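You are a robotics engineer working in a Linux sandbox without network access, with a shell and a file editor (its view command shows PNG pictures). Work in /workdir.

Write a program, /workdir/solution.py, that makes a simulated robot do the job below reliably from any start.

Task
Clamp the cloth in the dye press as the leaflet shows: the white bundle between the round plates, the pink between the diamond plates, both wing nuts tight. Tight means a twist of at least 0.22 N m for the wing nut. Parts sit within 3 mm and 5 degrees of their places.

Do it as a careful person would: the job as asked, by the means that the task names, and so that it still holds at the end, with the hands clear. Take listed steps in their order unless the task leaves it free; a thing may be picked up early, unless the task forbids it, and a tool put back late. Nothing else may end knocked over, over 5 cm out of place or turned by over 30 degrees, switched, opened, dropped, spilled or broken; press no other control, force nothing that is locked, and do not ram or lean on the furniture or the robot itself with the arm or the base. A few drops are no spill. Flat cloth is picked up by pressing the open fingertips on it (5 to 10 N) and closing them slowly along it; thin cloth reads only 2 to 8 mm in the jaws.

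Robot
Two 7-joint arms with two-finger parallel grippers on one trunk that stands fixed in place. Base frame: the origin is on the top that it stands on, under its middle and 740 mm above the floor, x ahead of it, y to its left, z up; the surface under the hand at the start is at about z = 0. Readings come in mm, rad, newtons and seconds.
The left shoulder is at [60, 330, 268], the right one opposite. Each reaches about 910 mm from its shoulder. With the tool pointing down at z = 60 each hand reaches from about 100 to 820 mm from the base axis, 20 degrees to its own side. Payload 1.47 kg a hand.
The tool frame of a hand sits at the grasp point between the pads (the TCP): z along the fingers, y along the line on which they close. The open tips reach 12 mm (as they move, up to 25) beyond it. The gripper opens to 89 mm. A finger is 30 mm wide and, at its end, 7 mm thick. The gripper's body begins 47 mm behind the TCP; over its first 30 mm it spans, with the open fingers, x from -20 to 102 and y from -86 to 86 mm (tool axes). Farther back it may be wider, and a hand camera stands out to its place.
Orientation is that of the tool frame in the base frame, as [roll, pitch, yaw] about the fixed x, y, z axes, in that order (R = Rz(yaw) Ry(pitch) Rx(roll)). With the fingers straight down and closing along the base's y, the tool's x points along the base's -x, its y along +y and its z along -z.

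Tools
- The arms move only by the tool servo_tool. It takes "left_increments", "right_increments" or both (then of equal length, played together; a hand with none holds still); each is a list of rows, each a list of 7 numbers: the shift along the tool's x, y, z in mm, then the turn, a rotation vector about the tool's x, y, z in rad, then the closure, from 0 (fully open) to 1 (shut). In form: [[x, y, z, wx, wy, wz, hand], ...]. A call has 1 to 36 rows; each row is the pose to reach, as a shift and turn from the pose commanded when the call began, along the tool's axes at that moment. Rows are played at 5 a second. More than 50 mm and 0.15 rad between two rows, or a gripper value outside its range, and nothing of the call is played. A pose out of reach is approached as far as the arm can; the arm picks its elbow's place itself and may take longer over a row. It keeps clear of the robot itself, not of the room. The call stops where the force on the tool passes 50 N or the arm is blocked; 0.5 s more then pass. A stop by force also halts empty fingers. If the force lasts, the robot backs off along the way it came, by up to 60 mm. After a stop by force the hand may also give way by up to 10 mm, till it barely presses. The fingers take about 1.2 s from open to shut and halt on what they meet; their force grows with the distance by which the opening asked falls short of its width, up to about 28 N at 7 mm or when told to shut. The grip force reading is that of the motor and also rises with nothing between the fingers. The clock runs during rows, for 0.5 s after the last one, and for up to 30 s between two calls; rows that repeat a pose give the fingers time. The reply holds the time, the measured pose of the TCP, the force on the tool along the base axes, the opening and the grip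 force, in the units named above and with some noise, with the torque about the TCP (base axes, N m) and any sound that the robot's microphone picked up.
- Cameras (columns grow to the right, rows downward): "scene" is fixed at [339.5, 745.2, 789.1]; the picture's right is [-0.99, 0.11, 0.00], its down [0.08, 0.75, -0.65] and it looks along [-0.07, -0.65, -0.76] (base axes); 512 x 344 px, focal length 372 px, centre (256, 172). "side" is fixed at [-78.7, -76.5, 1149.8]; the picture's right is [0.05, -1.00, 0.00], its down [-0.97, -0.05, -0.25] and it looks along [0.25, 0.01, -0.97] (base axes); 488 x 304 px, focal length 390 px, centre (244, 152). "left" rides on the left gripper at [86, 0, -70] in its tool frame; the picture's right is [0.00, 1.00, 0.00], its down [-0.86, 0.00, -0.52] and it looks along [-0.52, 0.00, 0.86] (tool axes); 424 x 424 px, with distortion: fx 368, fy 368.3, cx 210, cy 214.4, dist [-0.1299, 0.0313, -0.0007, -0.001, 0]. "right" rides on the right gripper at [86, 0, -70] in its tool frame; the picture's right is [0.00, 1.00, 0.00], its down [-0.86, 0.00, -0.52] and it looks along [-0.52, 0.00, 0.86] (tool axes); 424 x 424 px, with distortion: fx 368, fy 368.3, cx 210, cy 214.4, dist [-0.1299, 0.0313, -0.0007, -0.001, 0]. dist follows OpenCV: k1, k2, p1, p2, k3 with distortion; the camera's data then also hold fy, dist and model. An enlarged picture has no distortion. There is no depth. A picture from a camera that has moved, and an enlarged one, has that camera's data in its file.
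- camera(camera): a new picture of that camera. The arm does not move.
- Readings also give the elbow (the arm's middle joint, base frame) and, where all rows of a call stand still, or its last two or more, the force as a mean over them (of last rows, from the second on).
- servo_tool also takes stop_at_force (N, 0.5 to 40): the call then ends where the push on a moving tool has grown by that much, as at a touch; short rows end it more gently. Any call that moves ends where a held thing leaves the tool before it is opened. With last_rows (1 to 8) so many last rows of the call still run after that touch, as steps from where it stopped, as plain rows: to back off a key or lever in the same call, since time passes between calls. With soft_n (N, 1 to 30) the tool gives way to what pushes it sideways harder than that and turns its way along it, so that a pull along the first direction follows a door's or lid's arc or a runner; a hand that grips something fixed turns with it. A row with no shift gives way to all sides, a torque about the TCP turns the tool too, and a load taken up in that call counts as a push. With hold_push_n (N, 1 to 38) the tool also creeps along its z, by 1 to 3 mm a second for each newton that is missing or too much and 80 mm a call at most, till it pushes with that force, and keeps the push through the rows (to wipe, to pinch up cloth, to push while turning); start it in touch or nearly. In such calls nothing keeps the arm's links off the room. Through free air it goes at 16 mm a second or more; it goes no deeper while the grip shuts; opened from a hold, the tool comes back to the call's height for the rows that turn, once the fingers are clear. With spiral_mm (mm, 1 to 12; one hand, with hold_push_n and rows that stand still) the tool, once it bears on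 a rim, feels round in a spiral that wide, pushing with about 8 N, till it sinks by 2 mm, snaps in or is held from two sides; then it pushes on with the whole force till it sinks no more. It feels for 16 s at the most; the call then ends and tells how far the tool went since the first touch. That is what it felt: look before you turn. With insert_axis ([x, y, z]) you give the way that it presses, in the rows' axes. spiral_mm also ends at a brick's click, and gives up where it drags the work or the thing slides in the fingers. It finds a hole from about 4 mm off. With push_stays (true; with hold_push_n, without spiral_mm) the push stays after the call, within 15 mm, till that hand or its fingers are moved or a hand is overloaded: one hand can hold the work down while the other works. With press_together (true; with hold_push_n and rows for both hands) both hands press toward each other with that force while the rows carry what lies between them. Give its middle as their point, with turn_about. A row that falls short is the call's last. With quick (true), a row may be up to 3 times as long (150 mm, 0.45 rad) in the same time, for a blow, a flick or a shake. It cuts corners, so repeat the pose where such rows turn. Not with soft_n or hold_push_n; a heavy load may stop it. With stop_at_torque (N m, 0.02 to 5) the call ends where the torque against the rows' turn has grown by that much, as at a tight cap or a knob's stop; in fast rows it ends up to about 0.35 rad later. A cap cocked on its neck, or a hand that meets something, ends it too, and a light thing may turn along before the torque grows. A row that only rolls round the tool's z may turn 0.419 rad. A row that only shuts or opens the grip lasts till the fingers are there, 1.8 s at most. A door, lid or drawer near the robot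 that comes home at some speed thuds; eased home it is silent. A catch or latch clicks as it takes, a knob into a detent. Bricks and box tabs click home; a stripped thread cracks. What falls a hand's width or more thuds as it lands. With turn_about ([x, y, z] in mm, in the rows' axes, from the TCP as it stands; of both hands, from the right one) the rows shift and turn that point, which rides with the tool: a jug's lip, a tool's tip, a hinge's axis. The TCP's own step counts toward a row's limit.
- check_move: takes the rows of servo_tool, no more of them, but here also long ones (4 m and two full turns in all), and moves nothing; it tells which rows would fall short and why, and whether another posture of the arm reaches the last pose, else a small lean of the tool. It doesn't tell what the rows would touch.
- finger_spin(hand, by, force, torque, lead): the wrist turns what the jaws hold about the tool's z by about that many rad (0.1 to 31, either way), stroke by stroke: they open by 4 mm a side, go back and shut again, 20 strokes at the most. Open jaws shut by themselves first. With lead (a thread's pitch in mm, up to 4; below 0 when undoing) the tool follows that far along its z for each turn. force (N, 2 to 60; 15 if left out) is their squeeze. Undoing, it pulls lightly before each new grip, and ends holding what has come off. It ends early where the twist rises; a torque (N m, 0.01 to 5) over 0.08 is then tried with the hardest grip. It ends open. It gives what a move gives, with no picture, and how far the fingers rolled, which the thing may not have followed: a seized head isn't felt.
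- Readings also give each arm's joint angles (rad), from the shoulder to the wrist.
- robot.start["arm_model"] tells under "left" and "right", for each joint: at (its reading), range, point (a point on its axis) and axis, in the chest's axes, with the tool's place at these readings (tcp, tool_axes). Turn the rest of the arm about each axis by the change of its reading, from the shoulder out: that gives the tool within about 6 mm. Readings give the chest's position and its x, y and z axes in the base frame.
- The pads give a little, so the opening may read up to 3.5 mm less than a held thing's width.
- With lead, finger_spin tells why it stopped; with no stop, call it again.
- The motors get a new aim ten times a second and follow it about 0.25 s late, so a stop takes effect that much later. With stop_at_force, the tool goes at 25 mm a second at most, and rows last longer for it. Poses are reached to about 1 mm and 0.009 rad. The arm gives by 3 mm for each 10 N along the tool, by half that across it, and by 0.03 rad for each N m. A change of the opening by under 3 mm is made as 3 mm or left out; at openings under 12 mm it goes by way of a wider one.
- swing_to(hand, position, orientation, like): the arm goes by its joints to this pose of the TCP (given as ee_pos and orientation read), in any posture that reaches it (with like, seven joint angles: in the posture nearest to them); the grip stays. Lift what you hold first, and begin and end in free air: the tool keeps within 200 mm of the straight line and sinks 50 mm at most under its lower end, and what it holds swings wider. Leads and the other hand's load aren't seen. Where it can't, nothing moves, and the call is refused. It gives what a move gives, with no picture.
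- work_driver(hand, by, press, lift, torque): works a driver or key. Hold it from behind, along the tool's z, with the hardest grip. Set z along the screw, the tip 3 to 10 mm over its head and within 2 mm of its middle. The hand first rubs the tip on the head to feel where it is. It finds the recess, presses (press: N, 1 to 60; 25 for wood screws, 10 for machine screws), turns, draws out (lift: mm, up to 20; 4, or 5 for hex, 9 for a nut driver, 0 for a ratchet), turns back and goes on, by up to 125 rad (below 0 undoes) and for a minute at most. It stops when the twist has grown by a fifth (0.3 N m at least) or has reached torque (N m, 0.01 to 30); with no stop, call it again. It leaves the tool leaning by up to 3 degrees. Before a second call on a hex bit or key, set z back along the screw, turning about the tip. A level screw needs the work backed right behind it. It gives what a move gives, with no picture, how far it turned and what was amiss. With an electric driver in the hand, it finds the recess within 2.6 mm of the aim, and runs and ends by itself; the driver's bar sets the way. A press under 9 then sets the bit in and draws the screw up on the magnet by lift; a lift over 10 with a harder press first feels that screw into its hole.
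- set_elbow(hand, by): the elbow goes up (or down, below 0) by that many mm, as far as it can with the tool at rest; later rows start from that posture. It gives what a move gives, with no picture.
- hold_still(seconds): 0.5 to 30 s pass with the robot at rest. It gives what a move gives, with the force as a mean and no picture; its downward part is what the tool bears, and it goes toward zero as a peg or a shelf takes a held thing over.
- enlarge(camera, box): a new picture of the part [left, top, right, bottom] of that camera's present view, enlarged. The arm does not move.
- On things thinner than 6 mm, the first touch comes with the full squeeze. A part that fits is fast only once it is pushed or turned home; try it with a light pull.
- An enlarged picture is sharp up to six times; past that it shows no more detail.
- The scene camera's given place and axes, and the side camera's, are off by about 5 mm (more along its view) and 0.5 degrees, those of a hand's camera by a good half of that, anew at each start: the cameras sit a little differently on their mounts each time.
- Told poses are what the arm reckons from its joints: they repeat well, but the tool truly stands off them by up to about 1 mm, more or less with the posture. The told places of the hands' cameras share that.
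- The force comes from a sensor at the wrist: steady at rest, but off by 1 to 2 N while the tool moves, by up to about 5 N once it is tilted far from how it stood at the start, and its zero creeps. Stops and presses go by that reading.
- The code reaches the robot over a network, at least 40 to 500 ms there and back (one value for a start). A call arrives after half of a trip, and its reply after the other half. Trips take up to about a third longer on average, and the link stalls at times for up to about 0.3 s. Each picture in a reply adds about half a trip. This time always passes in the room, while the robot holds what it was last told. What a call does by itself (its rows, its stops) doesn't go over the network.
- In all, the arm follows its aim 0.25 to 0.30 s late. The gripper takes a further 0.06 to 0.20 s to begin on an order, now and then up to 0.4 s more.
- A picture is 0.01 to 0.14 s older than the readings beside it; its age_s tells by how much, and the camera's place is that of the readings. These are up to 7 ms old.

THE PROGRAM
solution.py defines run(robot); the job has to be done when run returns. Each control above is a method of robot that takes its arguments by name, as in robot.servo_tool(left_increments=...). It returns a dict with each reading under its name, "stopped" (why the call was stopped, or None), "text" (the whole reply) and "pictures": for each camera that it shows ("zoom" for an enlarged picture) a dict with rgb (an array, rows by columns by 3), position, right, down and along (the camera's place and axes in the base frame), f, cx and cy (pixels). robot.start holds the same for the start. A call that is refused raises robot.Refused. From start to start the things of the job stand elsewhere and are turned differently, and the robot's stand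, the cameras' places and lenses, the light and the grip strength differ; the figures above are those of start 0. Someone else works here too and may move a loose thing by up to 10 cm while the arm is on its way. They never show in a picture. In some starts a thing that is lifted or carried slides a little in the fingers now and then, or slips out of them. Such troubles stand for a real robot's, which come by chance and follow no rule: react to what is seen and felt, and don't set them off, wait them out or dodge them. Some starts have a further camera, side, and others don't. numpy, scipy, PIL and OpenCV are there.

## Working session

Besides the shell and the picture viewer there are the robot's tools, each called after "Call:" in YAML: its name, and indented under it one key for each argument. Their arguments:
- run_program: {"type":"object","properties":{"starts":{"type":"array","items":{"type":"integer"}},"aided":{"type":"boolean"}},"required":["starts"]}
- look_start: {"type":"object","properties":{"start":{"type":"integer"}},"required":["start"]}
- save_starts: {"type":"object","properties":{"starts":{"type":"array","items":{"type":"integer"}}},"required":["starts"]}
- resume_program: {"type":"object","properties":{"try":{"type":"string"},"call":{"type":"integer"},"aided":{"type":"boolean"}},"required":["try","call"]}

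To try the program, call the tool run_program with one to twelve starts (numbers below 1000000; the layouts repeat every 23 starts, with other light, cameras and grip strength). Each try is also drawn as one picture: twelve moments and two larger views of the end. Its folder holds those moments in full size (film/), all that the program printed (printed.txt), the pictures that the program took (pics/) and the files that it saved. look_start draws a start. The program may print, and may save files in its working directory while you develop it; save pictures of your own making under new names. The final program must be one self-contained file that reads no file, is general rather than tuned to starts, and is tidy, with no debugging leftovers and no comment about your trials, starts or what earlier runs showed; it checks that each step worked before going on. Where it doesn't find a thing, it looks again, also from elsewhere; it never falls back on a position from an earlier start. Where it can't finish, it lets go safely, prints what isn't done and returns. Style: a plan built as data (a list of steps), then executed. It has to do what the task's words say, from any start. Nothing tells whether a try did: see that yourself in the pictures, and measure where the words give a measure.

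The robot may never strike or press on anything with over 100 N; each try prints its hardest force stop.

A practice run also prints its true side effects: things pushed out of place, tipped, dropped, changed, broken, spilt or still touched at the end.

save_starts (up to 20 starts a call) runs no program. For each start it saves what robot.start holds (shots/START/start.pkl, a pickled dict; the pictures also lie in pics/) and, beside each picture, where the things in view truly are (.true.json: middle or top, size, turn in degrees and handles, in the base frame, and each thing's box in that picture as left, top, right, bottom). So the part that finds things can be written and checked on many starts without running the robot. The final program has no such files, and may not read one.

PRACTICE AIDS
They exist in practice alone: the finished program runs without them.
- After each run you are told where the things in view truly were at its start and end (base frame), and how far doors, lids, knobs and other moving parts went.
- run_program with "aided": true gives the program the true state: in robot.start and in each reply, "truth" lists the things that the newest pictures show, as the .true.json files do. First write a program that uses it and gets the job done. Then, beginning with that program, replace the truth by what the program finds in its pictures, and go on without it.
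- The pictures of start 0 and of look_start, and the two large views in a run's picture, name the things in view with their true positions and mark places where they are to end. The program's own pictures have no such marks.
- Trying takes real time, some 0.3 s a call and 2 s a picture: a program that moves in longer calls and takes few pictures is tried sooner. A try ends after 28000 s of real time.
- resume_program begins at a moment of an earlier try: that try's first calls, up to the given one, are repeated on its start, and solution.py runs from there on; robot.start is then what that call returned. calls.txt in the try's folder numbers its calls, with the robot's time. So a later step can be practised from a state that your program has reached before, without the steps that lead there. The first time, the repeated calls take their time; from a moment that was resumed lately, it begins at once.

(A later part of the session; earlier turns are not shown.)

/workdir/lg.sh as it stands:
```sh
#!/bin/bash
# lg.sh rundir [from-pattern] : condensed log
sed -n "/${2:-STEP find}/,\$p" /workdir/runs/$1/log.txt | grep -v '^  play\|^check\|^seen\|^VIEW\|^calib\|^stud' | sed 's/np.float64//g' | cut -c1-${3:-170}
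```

```bash
cd /workdir && ls && cp -r src src_v5 && wc -l src/*.py && ./lg.sh 034_start98 "STEP put on the second" 220 | head -120
```

```text
build.py
cal0.py
cal1.py
col.py
dump.py
ed.py
lg.sh
lib0.py
m.py
meas.py
mont.py
my
o.sh
off.py
pics
pl.sh
runs
shots
solution.py
src
src_v1
src_v2
src_v3
src_v4
start0
t0.py
tmp
   255 src/a_head.py
   543 src/b_vision.py
   223 src/c_arm.py
   270 src/d_bench.py
    41 src/dev.py
   966 src/e_job.py
    11 src/t1.py
  2309 total
STEP put on the second wing nut 0 965.8 96 04:07:44
PICK right wing nut [328. -52.   8.] Grip(yaw=(3.4490893823161346), tilt=0.0, ahead=(0.0), by=0, rise=0.0, tip_back=0.0)
recognise wing nut [318.6  -54.62   7.78] [ 0.63 -0.71  0.  ] 107.7 0.85 0.98
gripped 38.5 38.6 27.7 [ 0.3 -0.3  0.7]
SETDOWN [321.75 -96.97  25.68   4.19   0.  ]
PICK left wing nut [ 320. -100.    8.] Grip(yaw=(1.0450868277002283), tilt=0.95, ahead=0.0, by=0, rise=0.0, tip_back=1.37)
TROUBLE the left arm was stopped: stopped in row 4 (left hand): the arm was blocked (forearm on something outside); the commanded pose is now the measured one
STEP put on the second wing nut 1 1009.3 97 04:08:36
UNTWIST left [ 2.211 -1.6   -1.517  2.213 -0.805  1.045 -1.028]
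UNTWISTED [ 0.003 -0.677  0.     2.19  -0.003  1.628  0.   ] None
INPLACE put on the first wing nut [-0.11  0.48  0.  ] -24.6 1.7
INPLACE put on the second wing nut [ 0. -0.  0.] 0.0 0.01
PRESS left 186.23 -50.21 88.69 135.55
INPLACE put on the second wing nut [0. 0. 0.] 0.0 0.01
  hunt wing nut [ 322.3 -102.     8. ] [ 90. -18. 149.] 0.84 True
  hunt wing nut [ 322.3 -101.8    8. ] [ 90. -18. 149.] 0.83 True
  hunt wing nut [ 322.3 -101.8    8. ] [ 90. -18. 149.] 0.83 True
  hunt wing nut [ 322.3 -102.     8. ] [ 90. -18. 149.] 0.84 True
STEP put on the second wing nut 0 1049.1 104 04:09:25
PICK left wing nut [ 322. -102.    8.] Grip(yaw=(1.0261560304773767), tilt=0.95, ahead=0.0, by=0, rise=0.0, tip_back=1.37)
recognise wing nut [ 315.88 -110.81    7.96] [-0.45  0.49  0.  ] 148.4 0.84 0.94
gripped 38.0 37.9 28.1 [-0.5  1.1  2.6]
SETDOWN [308.57  65.15  28.64   2.09  -0.42]
PICK left wing nut [301.  78.  10.] Grip(yaw=(0.8372503864870611), tilt=0.0, ahead=0.0, by=1, rise=0.0, tip_back=0.0)
recognise wing nut [300.55  76.79   0.  ] [-0.22 -0.35  0.  ] 49.8 0.87 0.95
gripped 16.1 15.6 27.7 [-0.1  0.6  0.2]
INHAND wing nut [ 0.62  0.12 26.93] change [-0.    0.13  0.24] [0.    0.    0.007] 0.84 [0.9  0.99]
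LOWER put on the second wing nut left 0.97 entry -7.03
INPLACE put on the first wing nut [-0.14  0.13  0.  ] -24.9 1.61
INPLACE put on the second wing nut [0.36 0.4  0.  ] 23.1 1.79
PRESS left 184.82 -50.3 88.91 136.22
INPLACE put on the second wing nut [ 0.11 -0.    0.  ] 22.9 1.79
STEP run the first wing nut down 0 1127.4 107 04:11:17
INPLACE put on the first wing nut [-0.39  0.71  0.  ] -22.7 1.58
INPLACE put on the second wing nut [ 0.07 -0.7   0.  ] 23.8 1.82
PRESS right 185.53 -50.08 88.91 135.67
INPLACE put on the first wing nut [-0.18  0.28  0.  ] -25.1 1.63
TORQUE 109.67 2.62 0.04 [-1.5 -3.3  4.6] 16.1 False hardest press of base, trunk or arm so far: 51 N | stops so far: 1
TORQUE 109.05 2.62 0.04 [-3.7 -0.2  0.8] 16.1 False hardest press of base, trunk or arm so far: 51 N | stops so far: 1
TORQUE 108.42 2.62 0.04 [ 0.  -1.4  0.6] 15.1 False hardest press of base, trunk or arm so far: 51 N | stops so far: 1
TORQUE 107.8 2.62 0.03 [-3.9 -0.5  0.5] 15.1 False hardest press of base, trunk or arm so far: 51 N | stops so far: 1
TORQUE 107.17 2.62 0.0 [-0.8 -0.3  0.5] 15.1 False hardest press of base, trunk or arm so far: 51 N | stops so far: 1
TORQUE 106.55 2.62 0.03 [-0.4 -0.7  0.8] 15.1 False hardest press of base, trunk or arm so far: 51 N | stops so far: 1
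TORQUE 105.92 2.62 0.02 [-0.1 -0.2  0.2] 15.1 False hardest press of base, trunk or arm so far: 51 N | stops so far: 1
TORQUE 105.3 2.62 0.05 [-3.3 -0.2  0.8] 15.1 False hardest press of base, trunk or arm so far: 51 N | stops so far: 1
TORQUE 104.67 2.62 0.0 [-0.4 -0.8  0.7] 15.1 False hardest press of base, trunk or arm so far: 51 N | stops so far: 1
TORQUE 104.05 2.62 0.04 [ 0.1 -0.2  0.2] 15.1 False hardest press of base, trunk or arm so far: 51 N | stops so far: 1
TORQUE 103.42 2.62 0.0 [-0.1 -0.5  0.7] 15.1 False hardest press of base, trunk or arm so far: 51 N | stops so far: 1
STEP run the second wing nut down 0 1248.9 108 04:16:25
INPLACE put on the first wing nut [-0.04  0.22 -6.58] 80.6 1.49
INPLACE put on the second wing nut [-0.02 -0.02  0.  ] 24.1 1.83
PRESS right 185.65 -50.07 89.0 135.94
INPLACE put on the second wing nut [0.01 0.02 0.  ] 24.0 1.82
TORQUE 109.56 2.88 0.04 [ 2.9 -0.5  0.8] 16.1 False hardest press of base, trunk or arm so far: 51 N | stops so far: 1
TORQUE 108.93 2.88 0.04 [ 2.8 -0.7  0.2] 16.1 False hardest press of base, trunk or arm so far: 51 N | stops so far: 1
TORQUE 108.31 2.88 0.04 [ 2.  -1.6  3.5] 16.1 False hardest press of base, trunk or arm so far: 51 N | stops so far: 1
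TORQUE 107.68 2.88 0.04 [ 2.9 -1.2  0.5] 16.1 False hardest press of base, trunk or arm so far: 51 N | stops so far: 1
TORQUE 107.06 2.88 0.03 [ 2.7 -0.8  0.4] 16.1 False hardest press of base, trunk or arm so far: 51 N | stops so far: 1
TORQUE 106.43 2.88 -0.03 [-0.3  0.2  0.4] 16.1 False hardest press of base, trunk or arm so far: 51 N | stops so far: 1
TORQUE 105.81 2.88 0.03 [ 2.9 -1.   0.4] 16.1 False hardest press of base, trunk or arm so far: 51 N | stops so far: 1
TORQUE 105.18 2.88 0.04 [ 2.3 -1.1  0.7] 16.1 False hardest press of base, trunk or arm so far: 51 N | stops so far: 1
TORQUE 104.56 2.88 -0.01 [-0.1 -1.2  1.2] 16.1 False hardest press of base, trunk or arm so far: 51 N | stops so far: 1
TORQUE 103.93 2.88 0.03 [ 3.1 -1.1  0.9] 16.1 False hardest press of base, trunk or arm so far: 51 N | stops so far: 1
TORQUE 103.31 2.88 0.03 [ 2.8 -1.4  0.8] 16.1 False hardest press of base, trunk or arm so far: 51 N | stops so far: 1
TORQUE 103.3 6.0 0.04 [-1.1 -2.4  3. ] 16.1 False hardest press of base, trunk or arm so far: 51 N | stops so far: 1
TORQUE 103.29 5.92 0.05 [-0.7 -2.1  3.2] 16.1 False hardest press of base, trunk or arm so far: 51 N | stops so far: 1
TORQUE 103.24 5.7 0.04 [-0.9 -2.   3.2] 16.1 False hardest press of base, trunk or arm so far: 51 N | stops so far: 1
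TORQUE 103.11 5.02 0.04 [-0.3 -0.2  0.6] 16.1 False hardest press of base, trunk or arm so far: 51 N | stops so far: 1
TORQUE 102.97 4.32 -0.01 [0.  0.3 0.6] 16.1 False hardest press of base, trunk or arm so far: 51 N | stops so far: 1
TORQUE 102.83 3.62 0.04 [ 2.8 -0.6  0.4] 16.1 False hardest press of base, trunk or arm so far: 51 N | stops so far: 1
TORQUE 102.69 2.92 0.04 [ 2.9 -0.2  0.5] 16.1 False hardest press of base, trunk or arm so far: 51 N | stops so far: 1
TORQUE 102.68 2.88 0.04 [ 2.7 -0.3  0.4] 16.1 False hardest press of base, trunk or arm so far: 51 N | stops so far: 1
TORQUE 102.68 6.0 0.03 [-0.8 -1.9  2.8] 16.1 False hardest press of base, trunk or arm so far: 51 N | stops so far: 1
TORQUE 102.66 5.92 0.03 [-1.  -2.2  3. ] 16.1 False hardest press of base, trunk or arm so far: 51 N | stops so far: 1
TORQUE 102.62 5.7 0.03 [-0.4 -0.3  0.5] 16.1 False hardest press of base, trunk or arm so far: 51 N | stops so far: 1
TORQUE 102.5 5.02 0.03 [ 0.2 -0.5  0.6] 16.1 False hardest press of base, trunk or arm so far: 51 N | stops so far: 1
TORQUE 102.5 4.32 0.06 [ 0.1 -0.3  0.3] 16.1 False hardest press of base, trunk or arm so far: 51 N | stops so far: 1
TORQUE 102.5 3.62 0.2 [-0.7 -0.5  0.8] 15.1 False hardest press of base, trunk or arm so far: 51 N | stops so far: 1
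TORQUE 102.5 3.5 0.25 [1.  0.1 0.3] 15.1 False hardest press of base, trunk or arm so far: 51 N | stops so far: 1
STEP tighten the first wing nut 0 1410.7 110 04:23:36
INPLACE put on the first wing nut [-0.33  0.1  -6.58] 81.4 1.3
INPLACE put on the second wing nut [-0.18 -0.06 -7.5 ] -47.7 1.33
PRESS right 185.74 -50.0 89.02 135.49
INPLACE put on the first wing nut [-0.25  0.   -6.58] 81.4 1.3
TORQUE 103.35 2.62 0.06 [-0.5 -0.7  2.8] 16.1 False hardest press of base, trunk or arm so far: 51 N | stops so far: 1
TORQUE 103.35 5.73 0.04 [-0.9 -1.6  2.7] 16.1 False hardest press of base, trunk or arm so far: 51 N | stops so far: 1
TORQUE 103.33 5.66 0.05 [-0.3 -1.7  3. ] 16.1 False hardest press of base, trunk or arm so far: 51 N | stops so far: 1
TORQUE 103.29 5.43 0.06 [-1.1 -1.4  3.3] 16.1 False hardest press of base, trunk or arm so far: 51 N | stops so far: 1
TORQUE 103.16 4.76 0.05 [-1.4 -1.9  3.9] 16.1 False hardest press of base, trunk or arm so far: 51 N | stops so far: 1
TORQUE 103.02 4.06 0.05 [ 0.2 -0.2  0.7] 15.1 False hardest press of base, trunk or arm so far: 51 N | stops so far: 1
TORQUE 102.88 3.36 0.05 [-0.1 -0.1  0.4] 15.1 False hardest press of base, trunk or arm so far: 51 N | stops so far: 1
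TORQUE 102.74 2.66 0.01 [-0.1 -0.4  0.3] 15.1 False hardest press of base, trunk or arm so far: 51 N | stops so far: 1
TORQUE 102.73 2.62 0.1 [-0.1 -0.6  0.4] 15.1 False hardest press of base, trunk or arm so far: 51 N | stops so far: 1
TORQUE 102.72 5.73 0.09 [-1.5 -1.9  3. ] 15.1 False hardest press of base, trunk or arm so far: 51 N | stops so far: 1
TORQUE 102.71 5.66 0.09 [-0.3 -1.7  3. ] 15.1 False hardest press of base, trunk or arm so far: 51 N | stops so far: 1
TORQUE 102.66 5.43 0.1 [-1.2 -2.2  3.4] 15.1 False hardest press of base, trunk or arm so far: 51 N | stops so far: 1
TORQUE 102.55 4.88 0.18 [-0.9 -0.4  3.2] 15.1 False hardest press of base, trunk or arm so far: 51 N | stops so far: 1
TORQUE 102.52 4.72 0.14 [-1.  -0.7  3.5] 15.1 False hardest press of base, trunk or arm so far: 51 N | stops so far: 1
TORQUE 102.5 4.45 0.15 [-0.3 -1.5  4.2] 15.1 False hardest press of base, trunk or arm so far: 51 N | stops so far: 1
TORQUE 102.5 4.25 0.18 [-0.6 -1.3  3.8] 15.1 False hardest press of base, trunk or arm so far: 51 N | stops so far: 1
TORQUE 102.5 4.1 0.24 [0.1 1.2 0.2] 15.1 False hardest press of base, trunk or arm so far: 51 N | stops so far: 1
TORQUE 102.5 4.03 0.16 [ 0.  -0.3  0.7] 15.1 False hardest press of base, trunk or arm so far: 51 N | stops so far: 1
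TORQUE 102.5 3.9 0.28 [-1.2  0.4  0.2] 15.1 True hardest press of base, trunk or arm so far: 51 N | stops so far: 1
TORQUE 102.5 3.88 0.57 [0.3 1.2 0.2] 15.6 False hardest press of base, trunk or arm so far: 51 N | stops so far: 1
STEP tighten the second wing nut 0 1483.9 111 04:27:49
INPLACE put on the first wing nut [-0.04 -0.16 -7.5 ] -25.1 1.8
INPLACE put on the second wing nut [-0.37 -0.65 -7.5 ] -48.4 1.43
PRESS right 185.98 -50.17 88.67 135.59
INPLACE put on the second wing nut [-0.25  0.05 -7.5 ] -48.0 1.37
TORQUE 102.5 3.83 0.07 [-2.8 -0.2  3.3] 16.1 False hardest press of base, trunk or arm so far: 51 N | stops so far: 1
TORQUE 102.5 3.75 0.04 [-0.2  2.2  2.6] 16.1 False hardest press of base, trunk or arm so far: 51 N | stops so far: 1
TORQUE 102.5 3.53 -0.02 [-0.9  0.2  3.7] 15.1 False hardest press of base, trunk or arm so far: 51 N | stops so far: 1
TORQUE 102.5 3.49 0.28 [-0.5  1.6  1. ] 15.1 True hardest press of base, trunk or arm so far: 51 N | stops so far: 1
TORQUE 102.5 3.48 0.28 [-0.2  0.5  0.6] 15.1 True hardest press of base, trunk or arm so far: 51 N | stops so far: 1
TORQUE 102.5 3.46 0.42 [0.8 1.4 0.4] 15.1 False hardest press of base, trunk or arm so far: 51 N | stops so far: 1
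TORQUE 102.5 3.44 0.61 [-0.7 -2.3  2.5] 15.6 False hardest press of base, trunk or arm so far: 51 N | stops so far: 1
STEP leave the press where it stood 0 1508.3 112 04:28:53
STEP move the hands clear 0 1508.3 112 04:28:53
```

```bash
cd /workdir && cat src/e_job.py
```

```text
# ----------------------------------------------------------------------------------------- the job

@dataclass(frozen=True)
class Step:
    title: str
    action: str
    kind: Kind = None
    level: float = 0.0      # height of the part's underside once it sits in the press
    stud: int = 0           # -1 or 1 for a part that goes on one stud
    torque: float = 0.0

    @property
    def seat(self):
        return flat_pose(self.stud * STUD_OFFSET, 0, PI * (self.stud < 0), self.level)


PLAN = [
    Step("look over the table", "survey"),
    Step("find the press and room to work round it", "prepare_press"),
    Step("first round plate", "fit_part", ROUND, 11),
    Step("white bundle", "fit_part", WHITE, 20),
    Step("centre the white bundle", "straighten", WHITE, 20),
    Step("second round plate", "fit_part", ROUND, 38),
    Step("first diamond plate", "fit_part", DIAMOND, 47),
    Step("see that the white bundle has stayed", "straighten", WHITE, 20),
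    Step("pink bundle", "fit_part", PINK, 56),
    Step("centre the pink bundle", "straighten", PINK, 56),
    Step("second diamond plate", "fit_part", DIAMOND, 74),
    Step("clamp bar", "fit_part", BAR, 83),
    Step("see that the pink bundle has stayed", "straighten", PINK, 56),
    Step("first washer", "fit_part", WASHER, 95, -1),
    Step("second washer", "fit_part", WASHER, 95, 1),
    Step("put on the first wing nut", "fit_part", NUT, THREAD_START, -1),
    Step("put on the second wing nut", "fit_part", NUT, THREAD_START, 1),
    Step("run the first wing nut down", "screw", NUT, NUT_SEAT, -1),
    Step("run the second wing nut down", "screw", NUT, NUT_SEAT, 1, SNUG_TORQUE),
    Step("tighten the first wing nut", "screw", NUT, NUT_SEAT, -1, TIGHT_TORQUE),
    Step("tighten the second wing nut", "screw", NUT, NUT_SEAT, 1, TIGHT_TORQUE),
    Step("leave the press where it stood", "return_press"),
    Step("move the hands clear", "park"),
]
FITTING = {(step.kind, step.stud): step for step in PLAN if step.action == "fit_part"}

SURVEY_POSES = [(330, 440, 400, 0.8), (400, 520, 400, PI), (420, 150, 400, PI), (240, 110, 200, PI), (270, 150, 400, 0.0)]
SEARCH_POSES = [(330, 330, 330, PI), (330, 0, 330, 2.2), (170, 90, 330, 1.9), (200, 600, 330, -1.9),
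                (400, 380, 330, -1.2)]
PARKING_POSE = (200, 680, 330, PI)
NUDGES = [(1, 0, 0), (-1, 0, 0), (0, 0.5, 0.0075), (0, -0.5, -0.0075), (0, 1, 0), (0, -1, 0), (0, 0.3, -0.012),
          (0, -0.3, 0.012)]     # ahead, to the left and in yaw: each moves a plate's holes by up to 1 mm
SPIN_OPENING = 52.0
SHEDDING_OPENING = 30.0     # frees a washer that clings to the shut fingertips
NUT_GRIP = tip_reach(NUT.width) + 3.5      # height of the TCP over the underside of a nut that it turns
STUD_GRIP = STUD_TOP - 28
AWKWARD = 0.95          # cost of working at the press above which it is slid to a better place
NEAR_HOME = 45.0
MOST_TURNS = 9
ATTEMPTS = 8


def on_side_of(arm, x, y, z, yaw):
    return np.array([x, arm.outward * y, z, arm.outward * yaw, 0.0])


def around(points, radius):
    return (np.reshape(points, (-1, 1, 3)) + box_points(*[(-radius, radius)] * 3)).reshape(-1, 3)


def cheapest(options):
    """The options of finite cost, cheapest first and without their costs."""
    return [option[1:] for option in sorted((o for o in options if o[0] < np.inf), key=lambda o: o[0])]


class Job:
    def __init__(self, robot):
        self.robot = robot
        self.arms = [Arm(robot, side) for side in SHOULDERS]
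        self.arms[0].other, self.arms[1].other = self.arms[::-1]
        self.working = None
        self.done = set()
        self.mishaps = []       # places where something went wrong, until that has been looked into
        self.spots_tried = []   # places where the part that is being fetched has been put down
        self.vain_grips = []    # poses at which the fingers met something or missed their part
        self.table = Table()

    # Getting about

    def use(self, arm):
        """Make this the arm that works, and park the other one."""
        if self.working not in (None, arm):
            self.park()
        self.working = arm

    def park(self, step=None):
        self.working.untwist()
        self.travel(self.working, on_side_of(self.working, *PARKING_POSE))

    def way(self, arm, start, goal):
        """A route that passes over everything on the table."""
        if self.table.press is None:
            return arm.route(start, goal, 330.0)
        relief = self.table.relief()
        for level in np.arange(TRAVEL_HEIGHT, 400, 30):
            poses = arm.route(start, goal, level)
            across = [p for p in poses if min(distance(p, start), distance(p, goal)) > 1 or p[2] >= level]
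            if all(relief.clear(arm, moved(pose, up=-6), arm.gap, arm.held) for pose in across):
                break
        return poses

    def travel(self, arm, goal):
        poses = self.way(arm, arm.pose, goal)
        if not arm.can_follow(poses):
            middle = arm.unwound(on_side_of(arm, 350, 250, 330, PI))
            detour = self.way(arm, arm.pose, middle) + self.way(arm, middle, goal)
            if not arm.can_follow(detour):
                raise Trouble(f"the {arm.side} arm finds no way")
            poses = detour
        arm.follow(poses)

    def can_visit(self, arm, *visits):
        """Whether the arm can go through each list of poses in turn, coming back to its first pose."""
        legs, here = [], arm.pose
        for first, *rest in visits:
            legs.append(self.way(arm, here, first))
            here = legs[-1][-1]
            legs += [[moved(pose, yaw=here[3] - first[3])] for pose in rest + rest[-2::-1] + [first]]
        return arm.can_follow(*legs)

    def cost(self, arm, poses, gap, relief):
        """How awkward these poses are for the arm; infinite if one is out of reach or meets something."""
        strain = max(arm.strain(pose) for pose in poses)
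        if strain == np.inf or not all(relief.clear(arm, pose, gap) for pose in poses):
            return np.inf
        return strain

    def go_and_see(self, arm, points, lowest=200.0, yaw=None):
        """Bring the hand to a place from which its camera sees all these points, with about the given yaw."""
        lens, here, middle, relief = arm.lens, arm.pose, points.mean(0), self.table.relief()
        blind = lens.hull(finger_points(arm.gap, 1)) | lens.hull(finger_points(arm.gap, -1))
        if arm.held:
            blind |= lens.silhouette(arm.held.kind.shape, arm.held.pose)
        blind = cv2.dilate(blind, disc(8), borderValue=1)
        options = []
        first = here[3] if yaw is None else yaw
        for turned, z, left, slope in product(np.arange(-7, 9) * PI / 8, lowest + np.arange(0, 161, 40),
                                              (0, -60, 60, -110, 110), (0.25, 0.37, 0.5)):
            pose = moved(np.array([*middle[:2], z, first + turned, 0.0]), left=left,
                         ahead=CAMERA_PLACE[0] - slope * (z - CAMERA_PLACE[2] - middle[2]))
            pixels = lens.project(apply(np.linalg.inv(hand_frame(pose)), points))
            if not sample(blind, pixels[None], outside=1).any():
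                effort = z / 100 + abs(left) / 100 + self.cost(arm, [moved(pose, up=-10)], arm.gap, relief)
                if yaw is None:
                    options.append((effort + abs(arm.unwound(pose)[3] - here[3]) + distance(pose, here) / 300, pose))
                else:
                    options.append((effort + 3 * abs(turned) - slope, pose))
        for pose, in cheapest(options)[:40:4]:
            poses = self.way(arm, here, pose)
            if arm.can_follow(poses):
                return arm.follow(poses)
        raise Trouble("no place to look from")

    # Finding things

    def wanted(self):
        """How many of each kind are still to go onto the press."""
        kinds = [step.kind for step in PLAN if step.action == "fit_part" and step not in self.table.stacked]
        return {kind: kinds.count(kind) for kind in kinds}

    def missing(self):
        """The kinds of which fewer are known to lie about than are wanted."""
        return [kind for kind, count in self.wanted().items() if len(self.table.of_kind(kind)) < count]

    def keep_likeliest(self):
        best_first = sorted(self.table.loose, key=lambda thing: -thing.score)
        self.table.loose = [thing for kind, count in self.wanted().items()
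                            for thing in [thing for thing in best_first if thing.kind is kind][:count]]

    def fixed_views(self):
        for name in ("scene", "side"):
            if name in self.robot.start["pictures"]:
                picture = self.robot.camera(camera=name)["pictures"][name]
                yield View(picture, Camera(camera_frame(picture)))

    def tour(self, poses):
        """Views from these poses by the one arm, and from their mirror images by the other."""
        for arm in sorted(self.arms, key=lambda arm: arm is not self.working):
            self.use(arm)
            for pose in poses:
                route = self.way(arm, arm.pose, on_side_of(arm, *pose))
                if arm.can_follow(route):
                    arm.follow(route)
                    yield arm.look()

    def survey(self, step):
        table = self.table
        for arm in sorted(self.arms, key=lambda arm: -arm.outward * arm.pose[1]):
            arm.follow(arm.route(arm.pose, on_side_of(arm, *SURVEY_POSES[0]), 400.0))
        views = list(self.tour(SURVEY_POSES))
        bases = ([base for view in views for base in detect(view, BASE)]
                 or [base for view in self.tour(SEARCH_POSES) for base in detect(view, BASE)])
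        for t in bases: log('seen base', np.round(t.middle, 1), round(t.score, 2))  #D
        if not bases:
            raise Trouble("the press is not to be seen")
        table.press = table.home = max(bases, key=lambda thing: thing.score).pose
        for view in views:
            table.note_bare(view)
            table.note_parts(view, self.wanted(), trust=0.95)
        table.leaflet = find_leaflet(table.chart, table.bare)
        self.keep_likeliest()
        log('SURVEY', [(t.kind.name, np.round(t.middle).tolist(), round(t.score, 2)) for t in table.loose]); cv2.imwrite('relief.png', (np.sqrt(table.relief().heights) * 13).clip(0, 255).astype(np.uint8)); pickle.dump((table.bare, table.leaflet), open('table.pkl', 'wb'))  #D

    def look_round(self, place):
        """Look from several sides for missing parts, which may lie in any way near this place."""
        table, arm, views = self.table, self.working, []
        arm.opening = max(arm.opening, SPIN_OPENING)
        points = np.r_[place[:2], 0] + box_points((-55, 55), (-55, 55), (0, 0))
        yaws = heading(table.press) + np.arange(4) * PI / 2
        for yaw in sorted(yaws, key=lambda yaw: arm.wrist(np.array([*place[:2], 250, yaw, 0]))[1]):
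            self.go_and_see(arm, points, 250.0, yaw)
            views.append(arm.look())
        table.review(views, [kind for kind in self.wanted() if kind not in self.missing()])
        self.keep_likeliest()
        relief = table.relief()
        for kind in self.missing():
            pickle.dump(dict(views=[v.n for v in views], kind=kind.name, known=[(t.kind.name, t.pose) for t in table.things()], place=place, heights=relief.heights), open('hunt%03d.pkl' % views[0].n, 'wb'))  #D
            thing = Hunt(views, kind, table.things()).find(place, relief.height_at)
            if thing:
                table.loose.append(thing)

    def search(self, kind):
        """Look all over the table for the missing parts of this kind."""
        for views, trust in ((self.tour(SURVEY_POSES[::-1]), 0.95), (self.tour(SEARCH_POSES), 0.95),
                             (self.fixed_views(), 0.8)):
            for view in views:
                self.table.note_parts(view, [kind], trust)
                if kind not in self.missing():
                    return

    def seen_stud(self, view, side):
        """The tip of a stud, by its own edges or by the nut that sits on it, or None."""
        table = self.table
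        nut = set(self.wanted()) <= {NUT} and self.seen_on_press(view, FITTING[NUT, side])
        if nut:
            return apply(table.press, [*nut.middle[:2], STUD_TOP])
        return find_stud(view, table.studs()[(side + 1) // 2], 6.0)

    def fix_press(self, view):
        """Set the press's pose by the tips of both studs; False if the view doesn't show them."""
        tips = [self.seen_stud(view, side) for side in (-1, 1)]
        if any(tip is None for tip in tips) or abs(distance(*tips) - 2 * STUD_OFFSET) > 1.5:
            return False
        (x, y, _), (dx, dy, _) = np.mean(tips, axis=0), tips[1] - tips[0]
        self.table.press = flat_pose(x, y, np.arctan2(dy, dx))
        log('PRESS', self.working.side, round(x, 2), round(y, 2), round(np.degrees(np.arctan2(dy, dx)), 2), round(distance(*tips), 2))  #D
        return True

    def look_for_base(self, arm, height):
        table = self.table
        self.go_and_see(arm, table.studs(0.0), height)
        view = arm.look()
        if arm.held:
            view.hide(view.silhouette(arm.held.kind.shape, arm.frame @ arm.held.pose))
        if bases := detect(view, BASE):
            pose = max(bases, key=lambda thing: thing.score).pose
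            table.press = pose @ turn("z", PI * (pose[:3, 0] @ table.press[:3, 0] < 0))

    def measure_press(self, arm):
        """Bring the press's pose up to date, and give the view that showed it.

        A change is believed only if the outline of the base, or a second view, bears it out.
        """
        table = self.table
        earlier = [table.press]
        for turned, height in ((0.0, 300.0), (0.6, 380.0), (-1.2, 340.0), (-0.6, None)):
            self.go_and_see(arm, around(table.studs(), 7), yaw=arm.pose[3] + turned if turned else None)
            view = arm.look(np.vstack([around(table.studs(), 16), table.studs(40.0)]))
            outline, support = fit([view], BASE, table.press, search=12.0)
            found = self.fix_press(view)
            if not found and support > 0.5:
                table.press = outline
                found = self.fix_press(view)
            if found:
                if any(max(map(distance, table.studs(), studs_of(pose))) < 2.2 for pose in [outline, *earlier]):
                    return view
                log('UNCONFIRMED')  #D
                earlier.append(table.press)
            elif height:
                self.look_for_base(arm, height)
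        raise Trouble("the studs of the press are not to be seen")

    # Room round the press

    def sweeps(self, stud, relief):
        """Ways to turn a nut on this stud: the cost, the arm, the yaw to start at and the stroke."""
        yaws, options = np.arange(0, 2 * PI, PI / 12), []
        for arm in self.arms:
            poses = [np.array([*stud[:2], NUT_SEAT + NUT_GRIP, yaw, 0.0]) for yaw in yaws]
            costs = [self.cost(arm, [pose, at_height(pose, TRAVEL_HEIGHT)], SPIN_OPENING, relief) for pose in poses]
< truncated lines 298-701 >
...d.pivot else 5.0
        pose, _ = fit([view], kind, frame @ arm.held.pose, (along, 2, 5, 0, 0, 0.1), 8.0, frame[:3, :3])
        pose, support = fit([view], kind, pose, (along, 2, 5, 0, 0.01 * along, 0.1), 3.0, frame[:3, :3])
        _h = np.linalg.inv(frame) @ pose; log('INHAND', kind.name, np.round(_h[:3, 3], 2), 'change', np.round(_h[:3, 3] - arm.held.pose[:3, 3], 2), np.round(Rotation.from_matrix(_h[:3, :3] @ arm.held.pose[:3, :3].T).as_rotvec(), 3), round(support, 2), np.round(likeness(view, kind, pose), 2)); draw(view, 'held', apply(pose, kind.shape.points))  #D
        if support < 0.4:
            raise Trouble(f"the {kind.name} does not sit in the fingers as it should")
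        arm.held.pose = np.linalg.inv(frame) @ (centred_on_hole(view, kind, pose) if kind.holes == 2 else pose)
        if arm.held.pose[2, 3] - kind.height > tip_reach(arm.gap) - 3:
            raise Trouble(f"the {kind.name} has nearly slid out of the fingers")
        tip = find_stud(view, stud, 4.0)
        if tip is None or distance(tip, stud) > 2.5:
            return None
        table.press = shift(*(tip - stud)) @ table.press
        yaws = np.arange(0, 2 * PI, PI / 8 if kind.pivot else PI)
        poses = [hand_pose(table.press @ step.seat @ turn("z", yaw) @ np.linalg.inv(arm.held.pose)) for yaw in yaws]
        return min(poses, key=lambda pose: abs(wrap(pose[3] - arm.pose[3])))

    def lower(self, arm, step, seat):
        """Lower the held part to its place, nudging it where it catches on a stud; False if it doesn't get there."""
        kind = step.kind
        entry = seat[2] + (STUD_TOP - step.level if kind.holes else 8)
        arm.move(at_height(seat, arm.pose[2]), 15.0)
        arm.move(at_height(seat, entry + 4), 10.0 if kind.holes else 25.0)
        arm.trim(at_height(seat, entry + 4))

        def sink():
            line = arm.pose
            for z, pace in ((entry - 6, 1.2), (seat[2] + 4, 5.0), (seat[2] - 5, 1.2)):
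                if z < arm.pose[2] - 1 and arm.feel(at_height(line, z), 4.0, pace):
                    break
            log('LOWER', step.title, 'left', round(arm.frame[2, 3] - seat[2], 2), 'entry', round(arm.frame[2, 3] - entry, 2))  #D
            return at_height(line, arm.frame[2, 3])

        caught = sink()
        if kind.pivot and caught[2] > entry - 3:
            arm.feel_round()
            caught = sink()
        enough = entry - 3 if kind.pivot else seat[2] + (3 if kind.holes else 8)
        nudges = list(NUDGES) if kind.holes == 2 else []
        while caught[2] > enough and nudges:
            ahead, left, yaw = np.multiply(nudges.pop(0), 1.5 if caught[2] > entry - 3 else 0.9)
            log('NUDGE', ahead, left, yaw)  #D
            arm.follow([moved(arm.pose, up=1.5), moved(caught, ahead, left, 1.5, yaw)])
            if (reached := sink())[2] < max(caught[2] - 3, enough):
                caught, nudges = reached, list(NUDGES)
        if caught[2] > enough:
            log('NOT IN', round(arm.frame[2, 3] - entry, 2))  #D
            arm.move(moved(caught, up=2))
            arm.move(at_height(caught, TRAVEL_HEIGHT), 8.0)
        return caught[2] <= enough

    def place(self, arm, step):
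        for _ in range(4):
            seat = self.sight(arm, step)
            if seat is not None and self.lower(arm, step, seat):
                self.let_go(arm)
                return self.withdraw(arm)
            self.measure_press(arm)
        raise Trouble(f"the {step.kind.name} does not go onto the press")

    def seen_on_press(self, view, step):
        """The step's part as it is seen at its level on the press, with a pose relative to the press, or None."""
        kind, press, best = step.kind, self.table.press, None
        if kind is WASHER:
            return Thing(kind, step.seat) if washer_shows(view, press @ step.seat) else None
        seat = self.table.stacked[step].pose if step in self.table.stacked else step.seat
        for yaw in np.arange(0, PI, PI / 12 if kind is NUT else PI):
            pose, support = fit([view], kind, press @ seat @ turn("z", yaw), search=3 if kind.holes else 6)
            if kind is WHITE:
                pose = centred_on_ends(view, kind, centred_on_edges(view, kind, pose, 5.0))
            core = (view.silhouette(kind.shape, pose) > 0) & (view.hidden == 0)
            score = support + view.colours[kind.colour][core].sum() / max(core.sum(), 1)
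            if best is None or score > best.score:
                best = Thing(kind, np.linalg.inv(press) @ pose, score)
        _o = np.linalg.inv(step.seat) @ best.pose; log('INPLACE', step.title, np.round(_o[:3, 3], 2), round(np.degrees(wrap(heading(_o), PI)), 1), round(best.score, 2)); draw(view, 'placed', apply(press, best.points))  #D
        return best if best.score > (0.7 if kind is NUT else 1.2) else None

    def sits_well(self, part, step):
        """Whether a part is in its place; a bundle only has to be near enough to be straightened there."""
        near = distance(part.middle, step.seat[:3, 3]) < (3.0 if step.kind.holes else 6.0)
        return near and (step.kind.holes == 1 or abs(wrap(heading(part.pose), PI)) < (0.045 if step.kind.holes else 0.15))

    def inspect(self, step):
        """Look whether the step's part sits in its place, and bring the stack up to date."""
        table = self.table
        table.stacked.pop(step, None)
        self.done -= set(PLAN[PLAN.index(step):]) - set(table.stacked)
        part = self.seen_on_press(self.measure_press(self.working), step)
        if part and self.sits_well(part, step):
            table.stacked[step] = part
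            self.done.add(step)
        elif part and not step.kind.holes:
            table.loose.append(Thing(step.kind, table.press @ part.pose))
        return step in self.done

    def fit_part(self, step):
        for thing in [thing for thing in self.table.loose if not thing.on_mat and not fitting_grips(thing)]:
            self.relay([thing])
        if step in self.table.stacked and self.inspect(step):
            return
        self.place(self.fetch(step), step)
        if not self.inspect(step):
            raise Trouble(f"the {step.kind.name} does not sit in its place")

    def straighten(self, step):
        """Look whether a bundle lies squarely in its place, and set it right between the fingers if it doesn't."""
        table, fitted = self.table, FITTING[step.kind, 0]
        cover = [part for other, part in table.stacked.items() if other.level > step.level]
        for allowed in (1.4, 1.6, 1.9, 2.4):
            if cover:
                view = self.measure_press(self.working)
                margin = disc(2 * view.pixels_per_mm(table.press[:3, 3]))
                for part in cover:
                    view.hide(cv2.dilate(view.silhouette(part.kind.shape, table.press @ part.pose), margin))
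                table.stacked[fitted] = self.seen_on_press(view, fitted) or table.stacked[fitted]
            elif not self.inspect(fitted):
                raise Trouble(f"the {step.kind.name} does not sit in its place")
            pose = table.stacked[fitted].pose
            lengthwise = 0.0 if cover else pose[0, 3]
            if max(np.hypot(lengthwise, pose[1, 3]), 40 * abs(wrap(heading(pose), PI))) < allowed + 0.3 * bool(cover):
                return
            bundle = Thing(step.kind, table.press @ fitted.seat)
            error = np.r_[lengthwise * table.press[:3, 0], 0, 0]
            ends = [Grip(yaw, ahead=BETWEEN_STUDS).pose(bundle) - error / 2 for yaw in grip_yaws(bundle)]
            log('STRAIGHTEN', np.round(pose[:2, 3], 2))  #D
            self.slide(self.sliding_hold([(end + error, end) for end in ends], step.kind), step.kind)
            table.stacked[fitted].pose = shift(pose[0, 3] - lengthwise) @ fitted.seat
        raise Trouble(f"the {step.kind.name} does not lie squarely")

    # Tightening

    def reach_nut(self, side):
        """Bring the open fingers round a wing nut. Gives the nut, the pose where strokes begin, and their length."""
        table, fitted = self.table, FITTING[NUT, side]
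        stud = apply(table.press, fitted.seat[:3, 3])
        for arm, yaw, stroke in cheapest(self.sweeps(stud, table.relief(press=False))):
            self.use(arm)
            high = np.array([*stud[:2], TRAVEL_HEIGHT, yaw, 0.0])
            low = at_height(high, NUT_SEAT + NUT_GRIP)
            if self.can_visit(arm, [high, low, moved(low, yaw=-stroke / 2), moved(low, yaw=-stroke)]):
                break
        else:
            raise Trouble("neither hand can turn the wing nut")
        arm.opening = SPIN_OPENING
        nut = self.seen_on_press(self.measure_press(arm), fitted)
        if nut is None:
            del table.stacked[fitted]
            self.done -= {step for step in PLAN if step.kind is NUT and step.stud == side}
            raise Trouble("the wing nut is not on its stud")
        table.stacked[fitted] = nut
        start = arm.unwound(np.array([*apply(table.press @ nut.pose, [0, 0, NUT_GRIP]), yaw, 0.0]))
        first = moved(start, yaw=-((start[3] - heading(table.press @ nut.pose)) % stroke))
        self.travel(arm, at_height(first, TRAVEL_HEIGHT))
        if arm.feel(first, 4.0, 5.0):
            raise Trouble("the fingers met something above the wing nut")
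        arm.trim(first)
        start[:2] = arm.pose[:2]
        return nut, start, stroke

    def turn_nut(self, arm, nut, last_yaw, torque):
        """Turn the nut until the hand has this yaw, gently once it bears.

        Gives the twist that it took if that came up to the torque on the way, else 0.
        """
        idle = arm.reading("moment")[2]
        arm.set_jaws(0.0)
        if not NUT.width - 4 < arm.gap < NUT.length + 3:
            raise Trouble("the fingers missed the wing nut")
        pose, shares, reached = moved(arm.pose, up=-0.9), [0.0], False
        free = nut.pose[2, 3] - THREAD_PITCH * (pose[3] - last_yaw) / (2 * PI) > NUT_SEAT
        angle = PI if free else 0.025
        while not reached and pose[3] > last_yaw + 0.01 and len(shares) < 60:
            goal = moved(pose, yaw=-min(angle, pose[3] - last_yaw))
            stop = arm.play([pose] + between(pose, goal, 1.0, max(angle / 11, 0.03)), stop_at_torque=TIGHT_TORQUE)
            turned, pose = arm.pose[3] - pose[3], arm.pose
            nut.pose = nut.pose @ flat_pose(0, 0, turned, THREAD_PITCH * turned / (2 * PI))
            nut.pose[2, 3] = max(nut.pose[2, 3], NUT_SEAT - 0.5)
            twist = 0.85 * TIGHT_TORQUE if stop else arm.reading("moment")[2] - idle
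            shares.append(twist / torque)
            reached = not stop and any(min(shares[-count:]) > share for count, share in ((1, 1.5), (2, 1.2), (7, 0.84)))
            angle = min(3 * angle, np.interp(twist, (0.08, 0.15, 0.25, 0.4), (0.7, 0.2, 0.05, 0.012)))
            angle = 0.025 if stop else angle
            log('TORQUE', round(nut.pose[2, 3], 2), round(pose[3], 2), round(twist, 2), arm.reading('ft_force'), arm.gap, bool(stop), extra(arm.reply))  #D
        arm.set_jaws(SPIN_OPENING)
        return shares[-1] * torque if reached else 0.0

    def screw(self, step):
        """Turn a wing nut stroke by stroke: down to its washer, or until it takes the torque if the step names one."""
        nut, start, stroke = self.reach_nut(step.stud)
        arm = self.working
        for _ in range(round(MOST_TURNS * 2 * PI / stroke)):
            twist = self.turn_nut(arm, nut, start[3] - stroke, step.torque or SNUG_TORQUE)
            if twist and nut.pose[2, 3] > step.level + 2.5:
                raise Trouble("the wing nut binds before it is down")
            if twist and step.torque == TIGHT_TORQUE:
                print(f"{step.title}: tight at {twist:.2f} N m")
            if twist or not step.torque and nut.pose[2, 3] < step.level + 0.5:
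                return self.withdraw(arm)
            arm.follow(between(arm.pose, at_height(start, arm.pose[2]), 1.0, 0.4)
                       + [at_height(start, nut.pose[2, 3] + NUT_GRIP)])
        raise Trouble("the wing nut does not get tight")

    # Running the plan

    def free_the_hand(self):
        """Put down what the working hand holds, and draw it back."""
        arm = self.working
        if not arm.held:
            self.let_go(arm)
        self.withdraw(arm)
        arm.untwist(in_any_case=len(self.mishaps) > 1)
        if arm.held:
            for place in islice(self.handy_places(arm, arm.held, arm.pose[4], self.table.relief()), 0, 30, 3):
                if self.can_visit(arm, approach_to(place)):
                    return self.set_down(arm, place)
            raise Trouble(f"there is no place to put the {arm.held.kind.name} down")

    def take_stock(self, step):
        """After a mishap, find what is missing. A bundle on top of the stack has to be checked again."""
        self.free_the_hand()
        if step.action == "fit_part" and step not in self.table.stacked:
            with suppress(Trouble):     # a fallen part may hide the studs
                self.inspect(step)
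        if step.action == "fit_part" and step not in self.done:
            self.done -= {PLAN[PLAN.index(top) + 1] for top in list(self.table.stacked)[-1:] if not top.kind.holes}
            visited = []
            for place in self.mishaps[::-1] + [self.table.press[:3, 3]]:
                if self.missing() and all(distance(place, other) > 90 for other in visited):
                    self.look_round(place)
                    visited.append(place)
        self.mishaps = []

    def carry_out(self, plan):
        """Do the steps in their order, trying each several times. Gives the steps that are left undone."""
        failures = dict.fromkeys(plan, 0)
        while (left := [step for step in plan if step not in self.done]) and failures[left[0]] < ATTEMPTS:
            step = left[0]
            try:
                log('STEP', step.title, len(self.mishaps), max(a.reply['clock'] for a in self.arms), round(time.process_time()), time.strftime('%X')); checkpoint(self)  #D
                if self.mishaps:
                    self.take_stock(step)
                else:
                    getattr(self, step.action)(step)
                    self.done.add(step)
            except (Trouble, self.robot.Refused) as trouble:
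                log('TROUBLE', trouble)  #D
                print(f"{step.title}: {trouble}")
                failures[step] += 1
                if self.working:
                    self.mishaps.append(self.working.frame[:3, 3])
        return left

    def give_up(self):
        for action in (self.free_the_hand, self.park) if self.working else ():
            try:
                action()
            except (Trouble, self.robot.Refused) as trouble:
                print(f"giving up: {trouble}")


def run(robot):
    job = Job(robot)
    left = job.carry_out(PLAN)
    if left:
        job.give_up()
        print("Not done: " + "; ".join(step.title for step in left))
```

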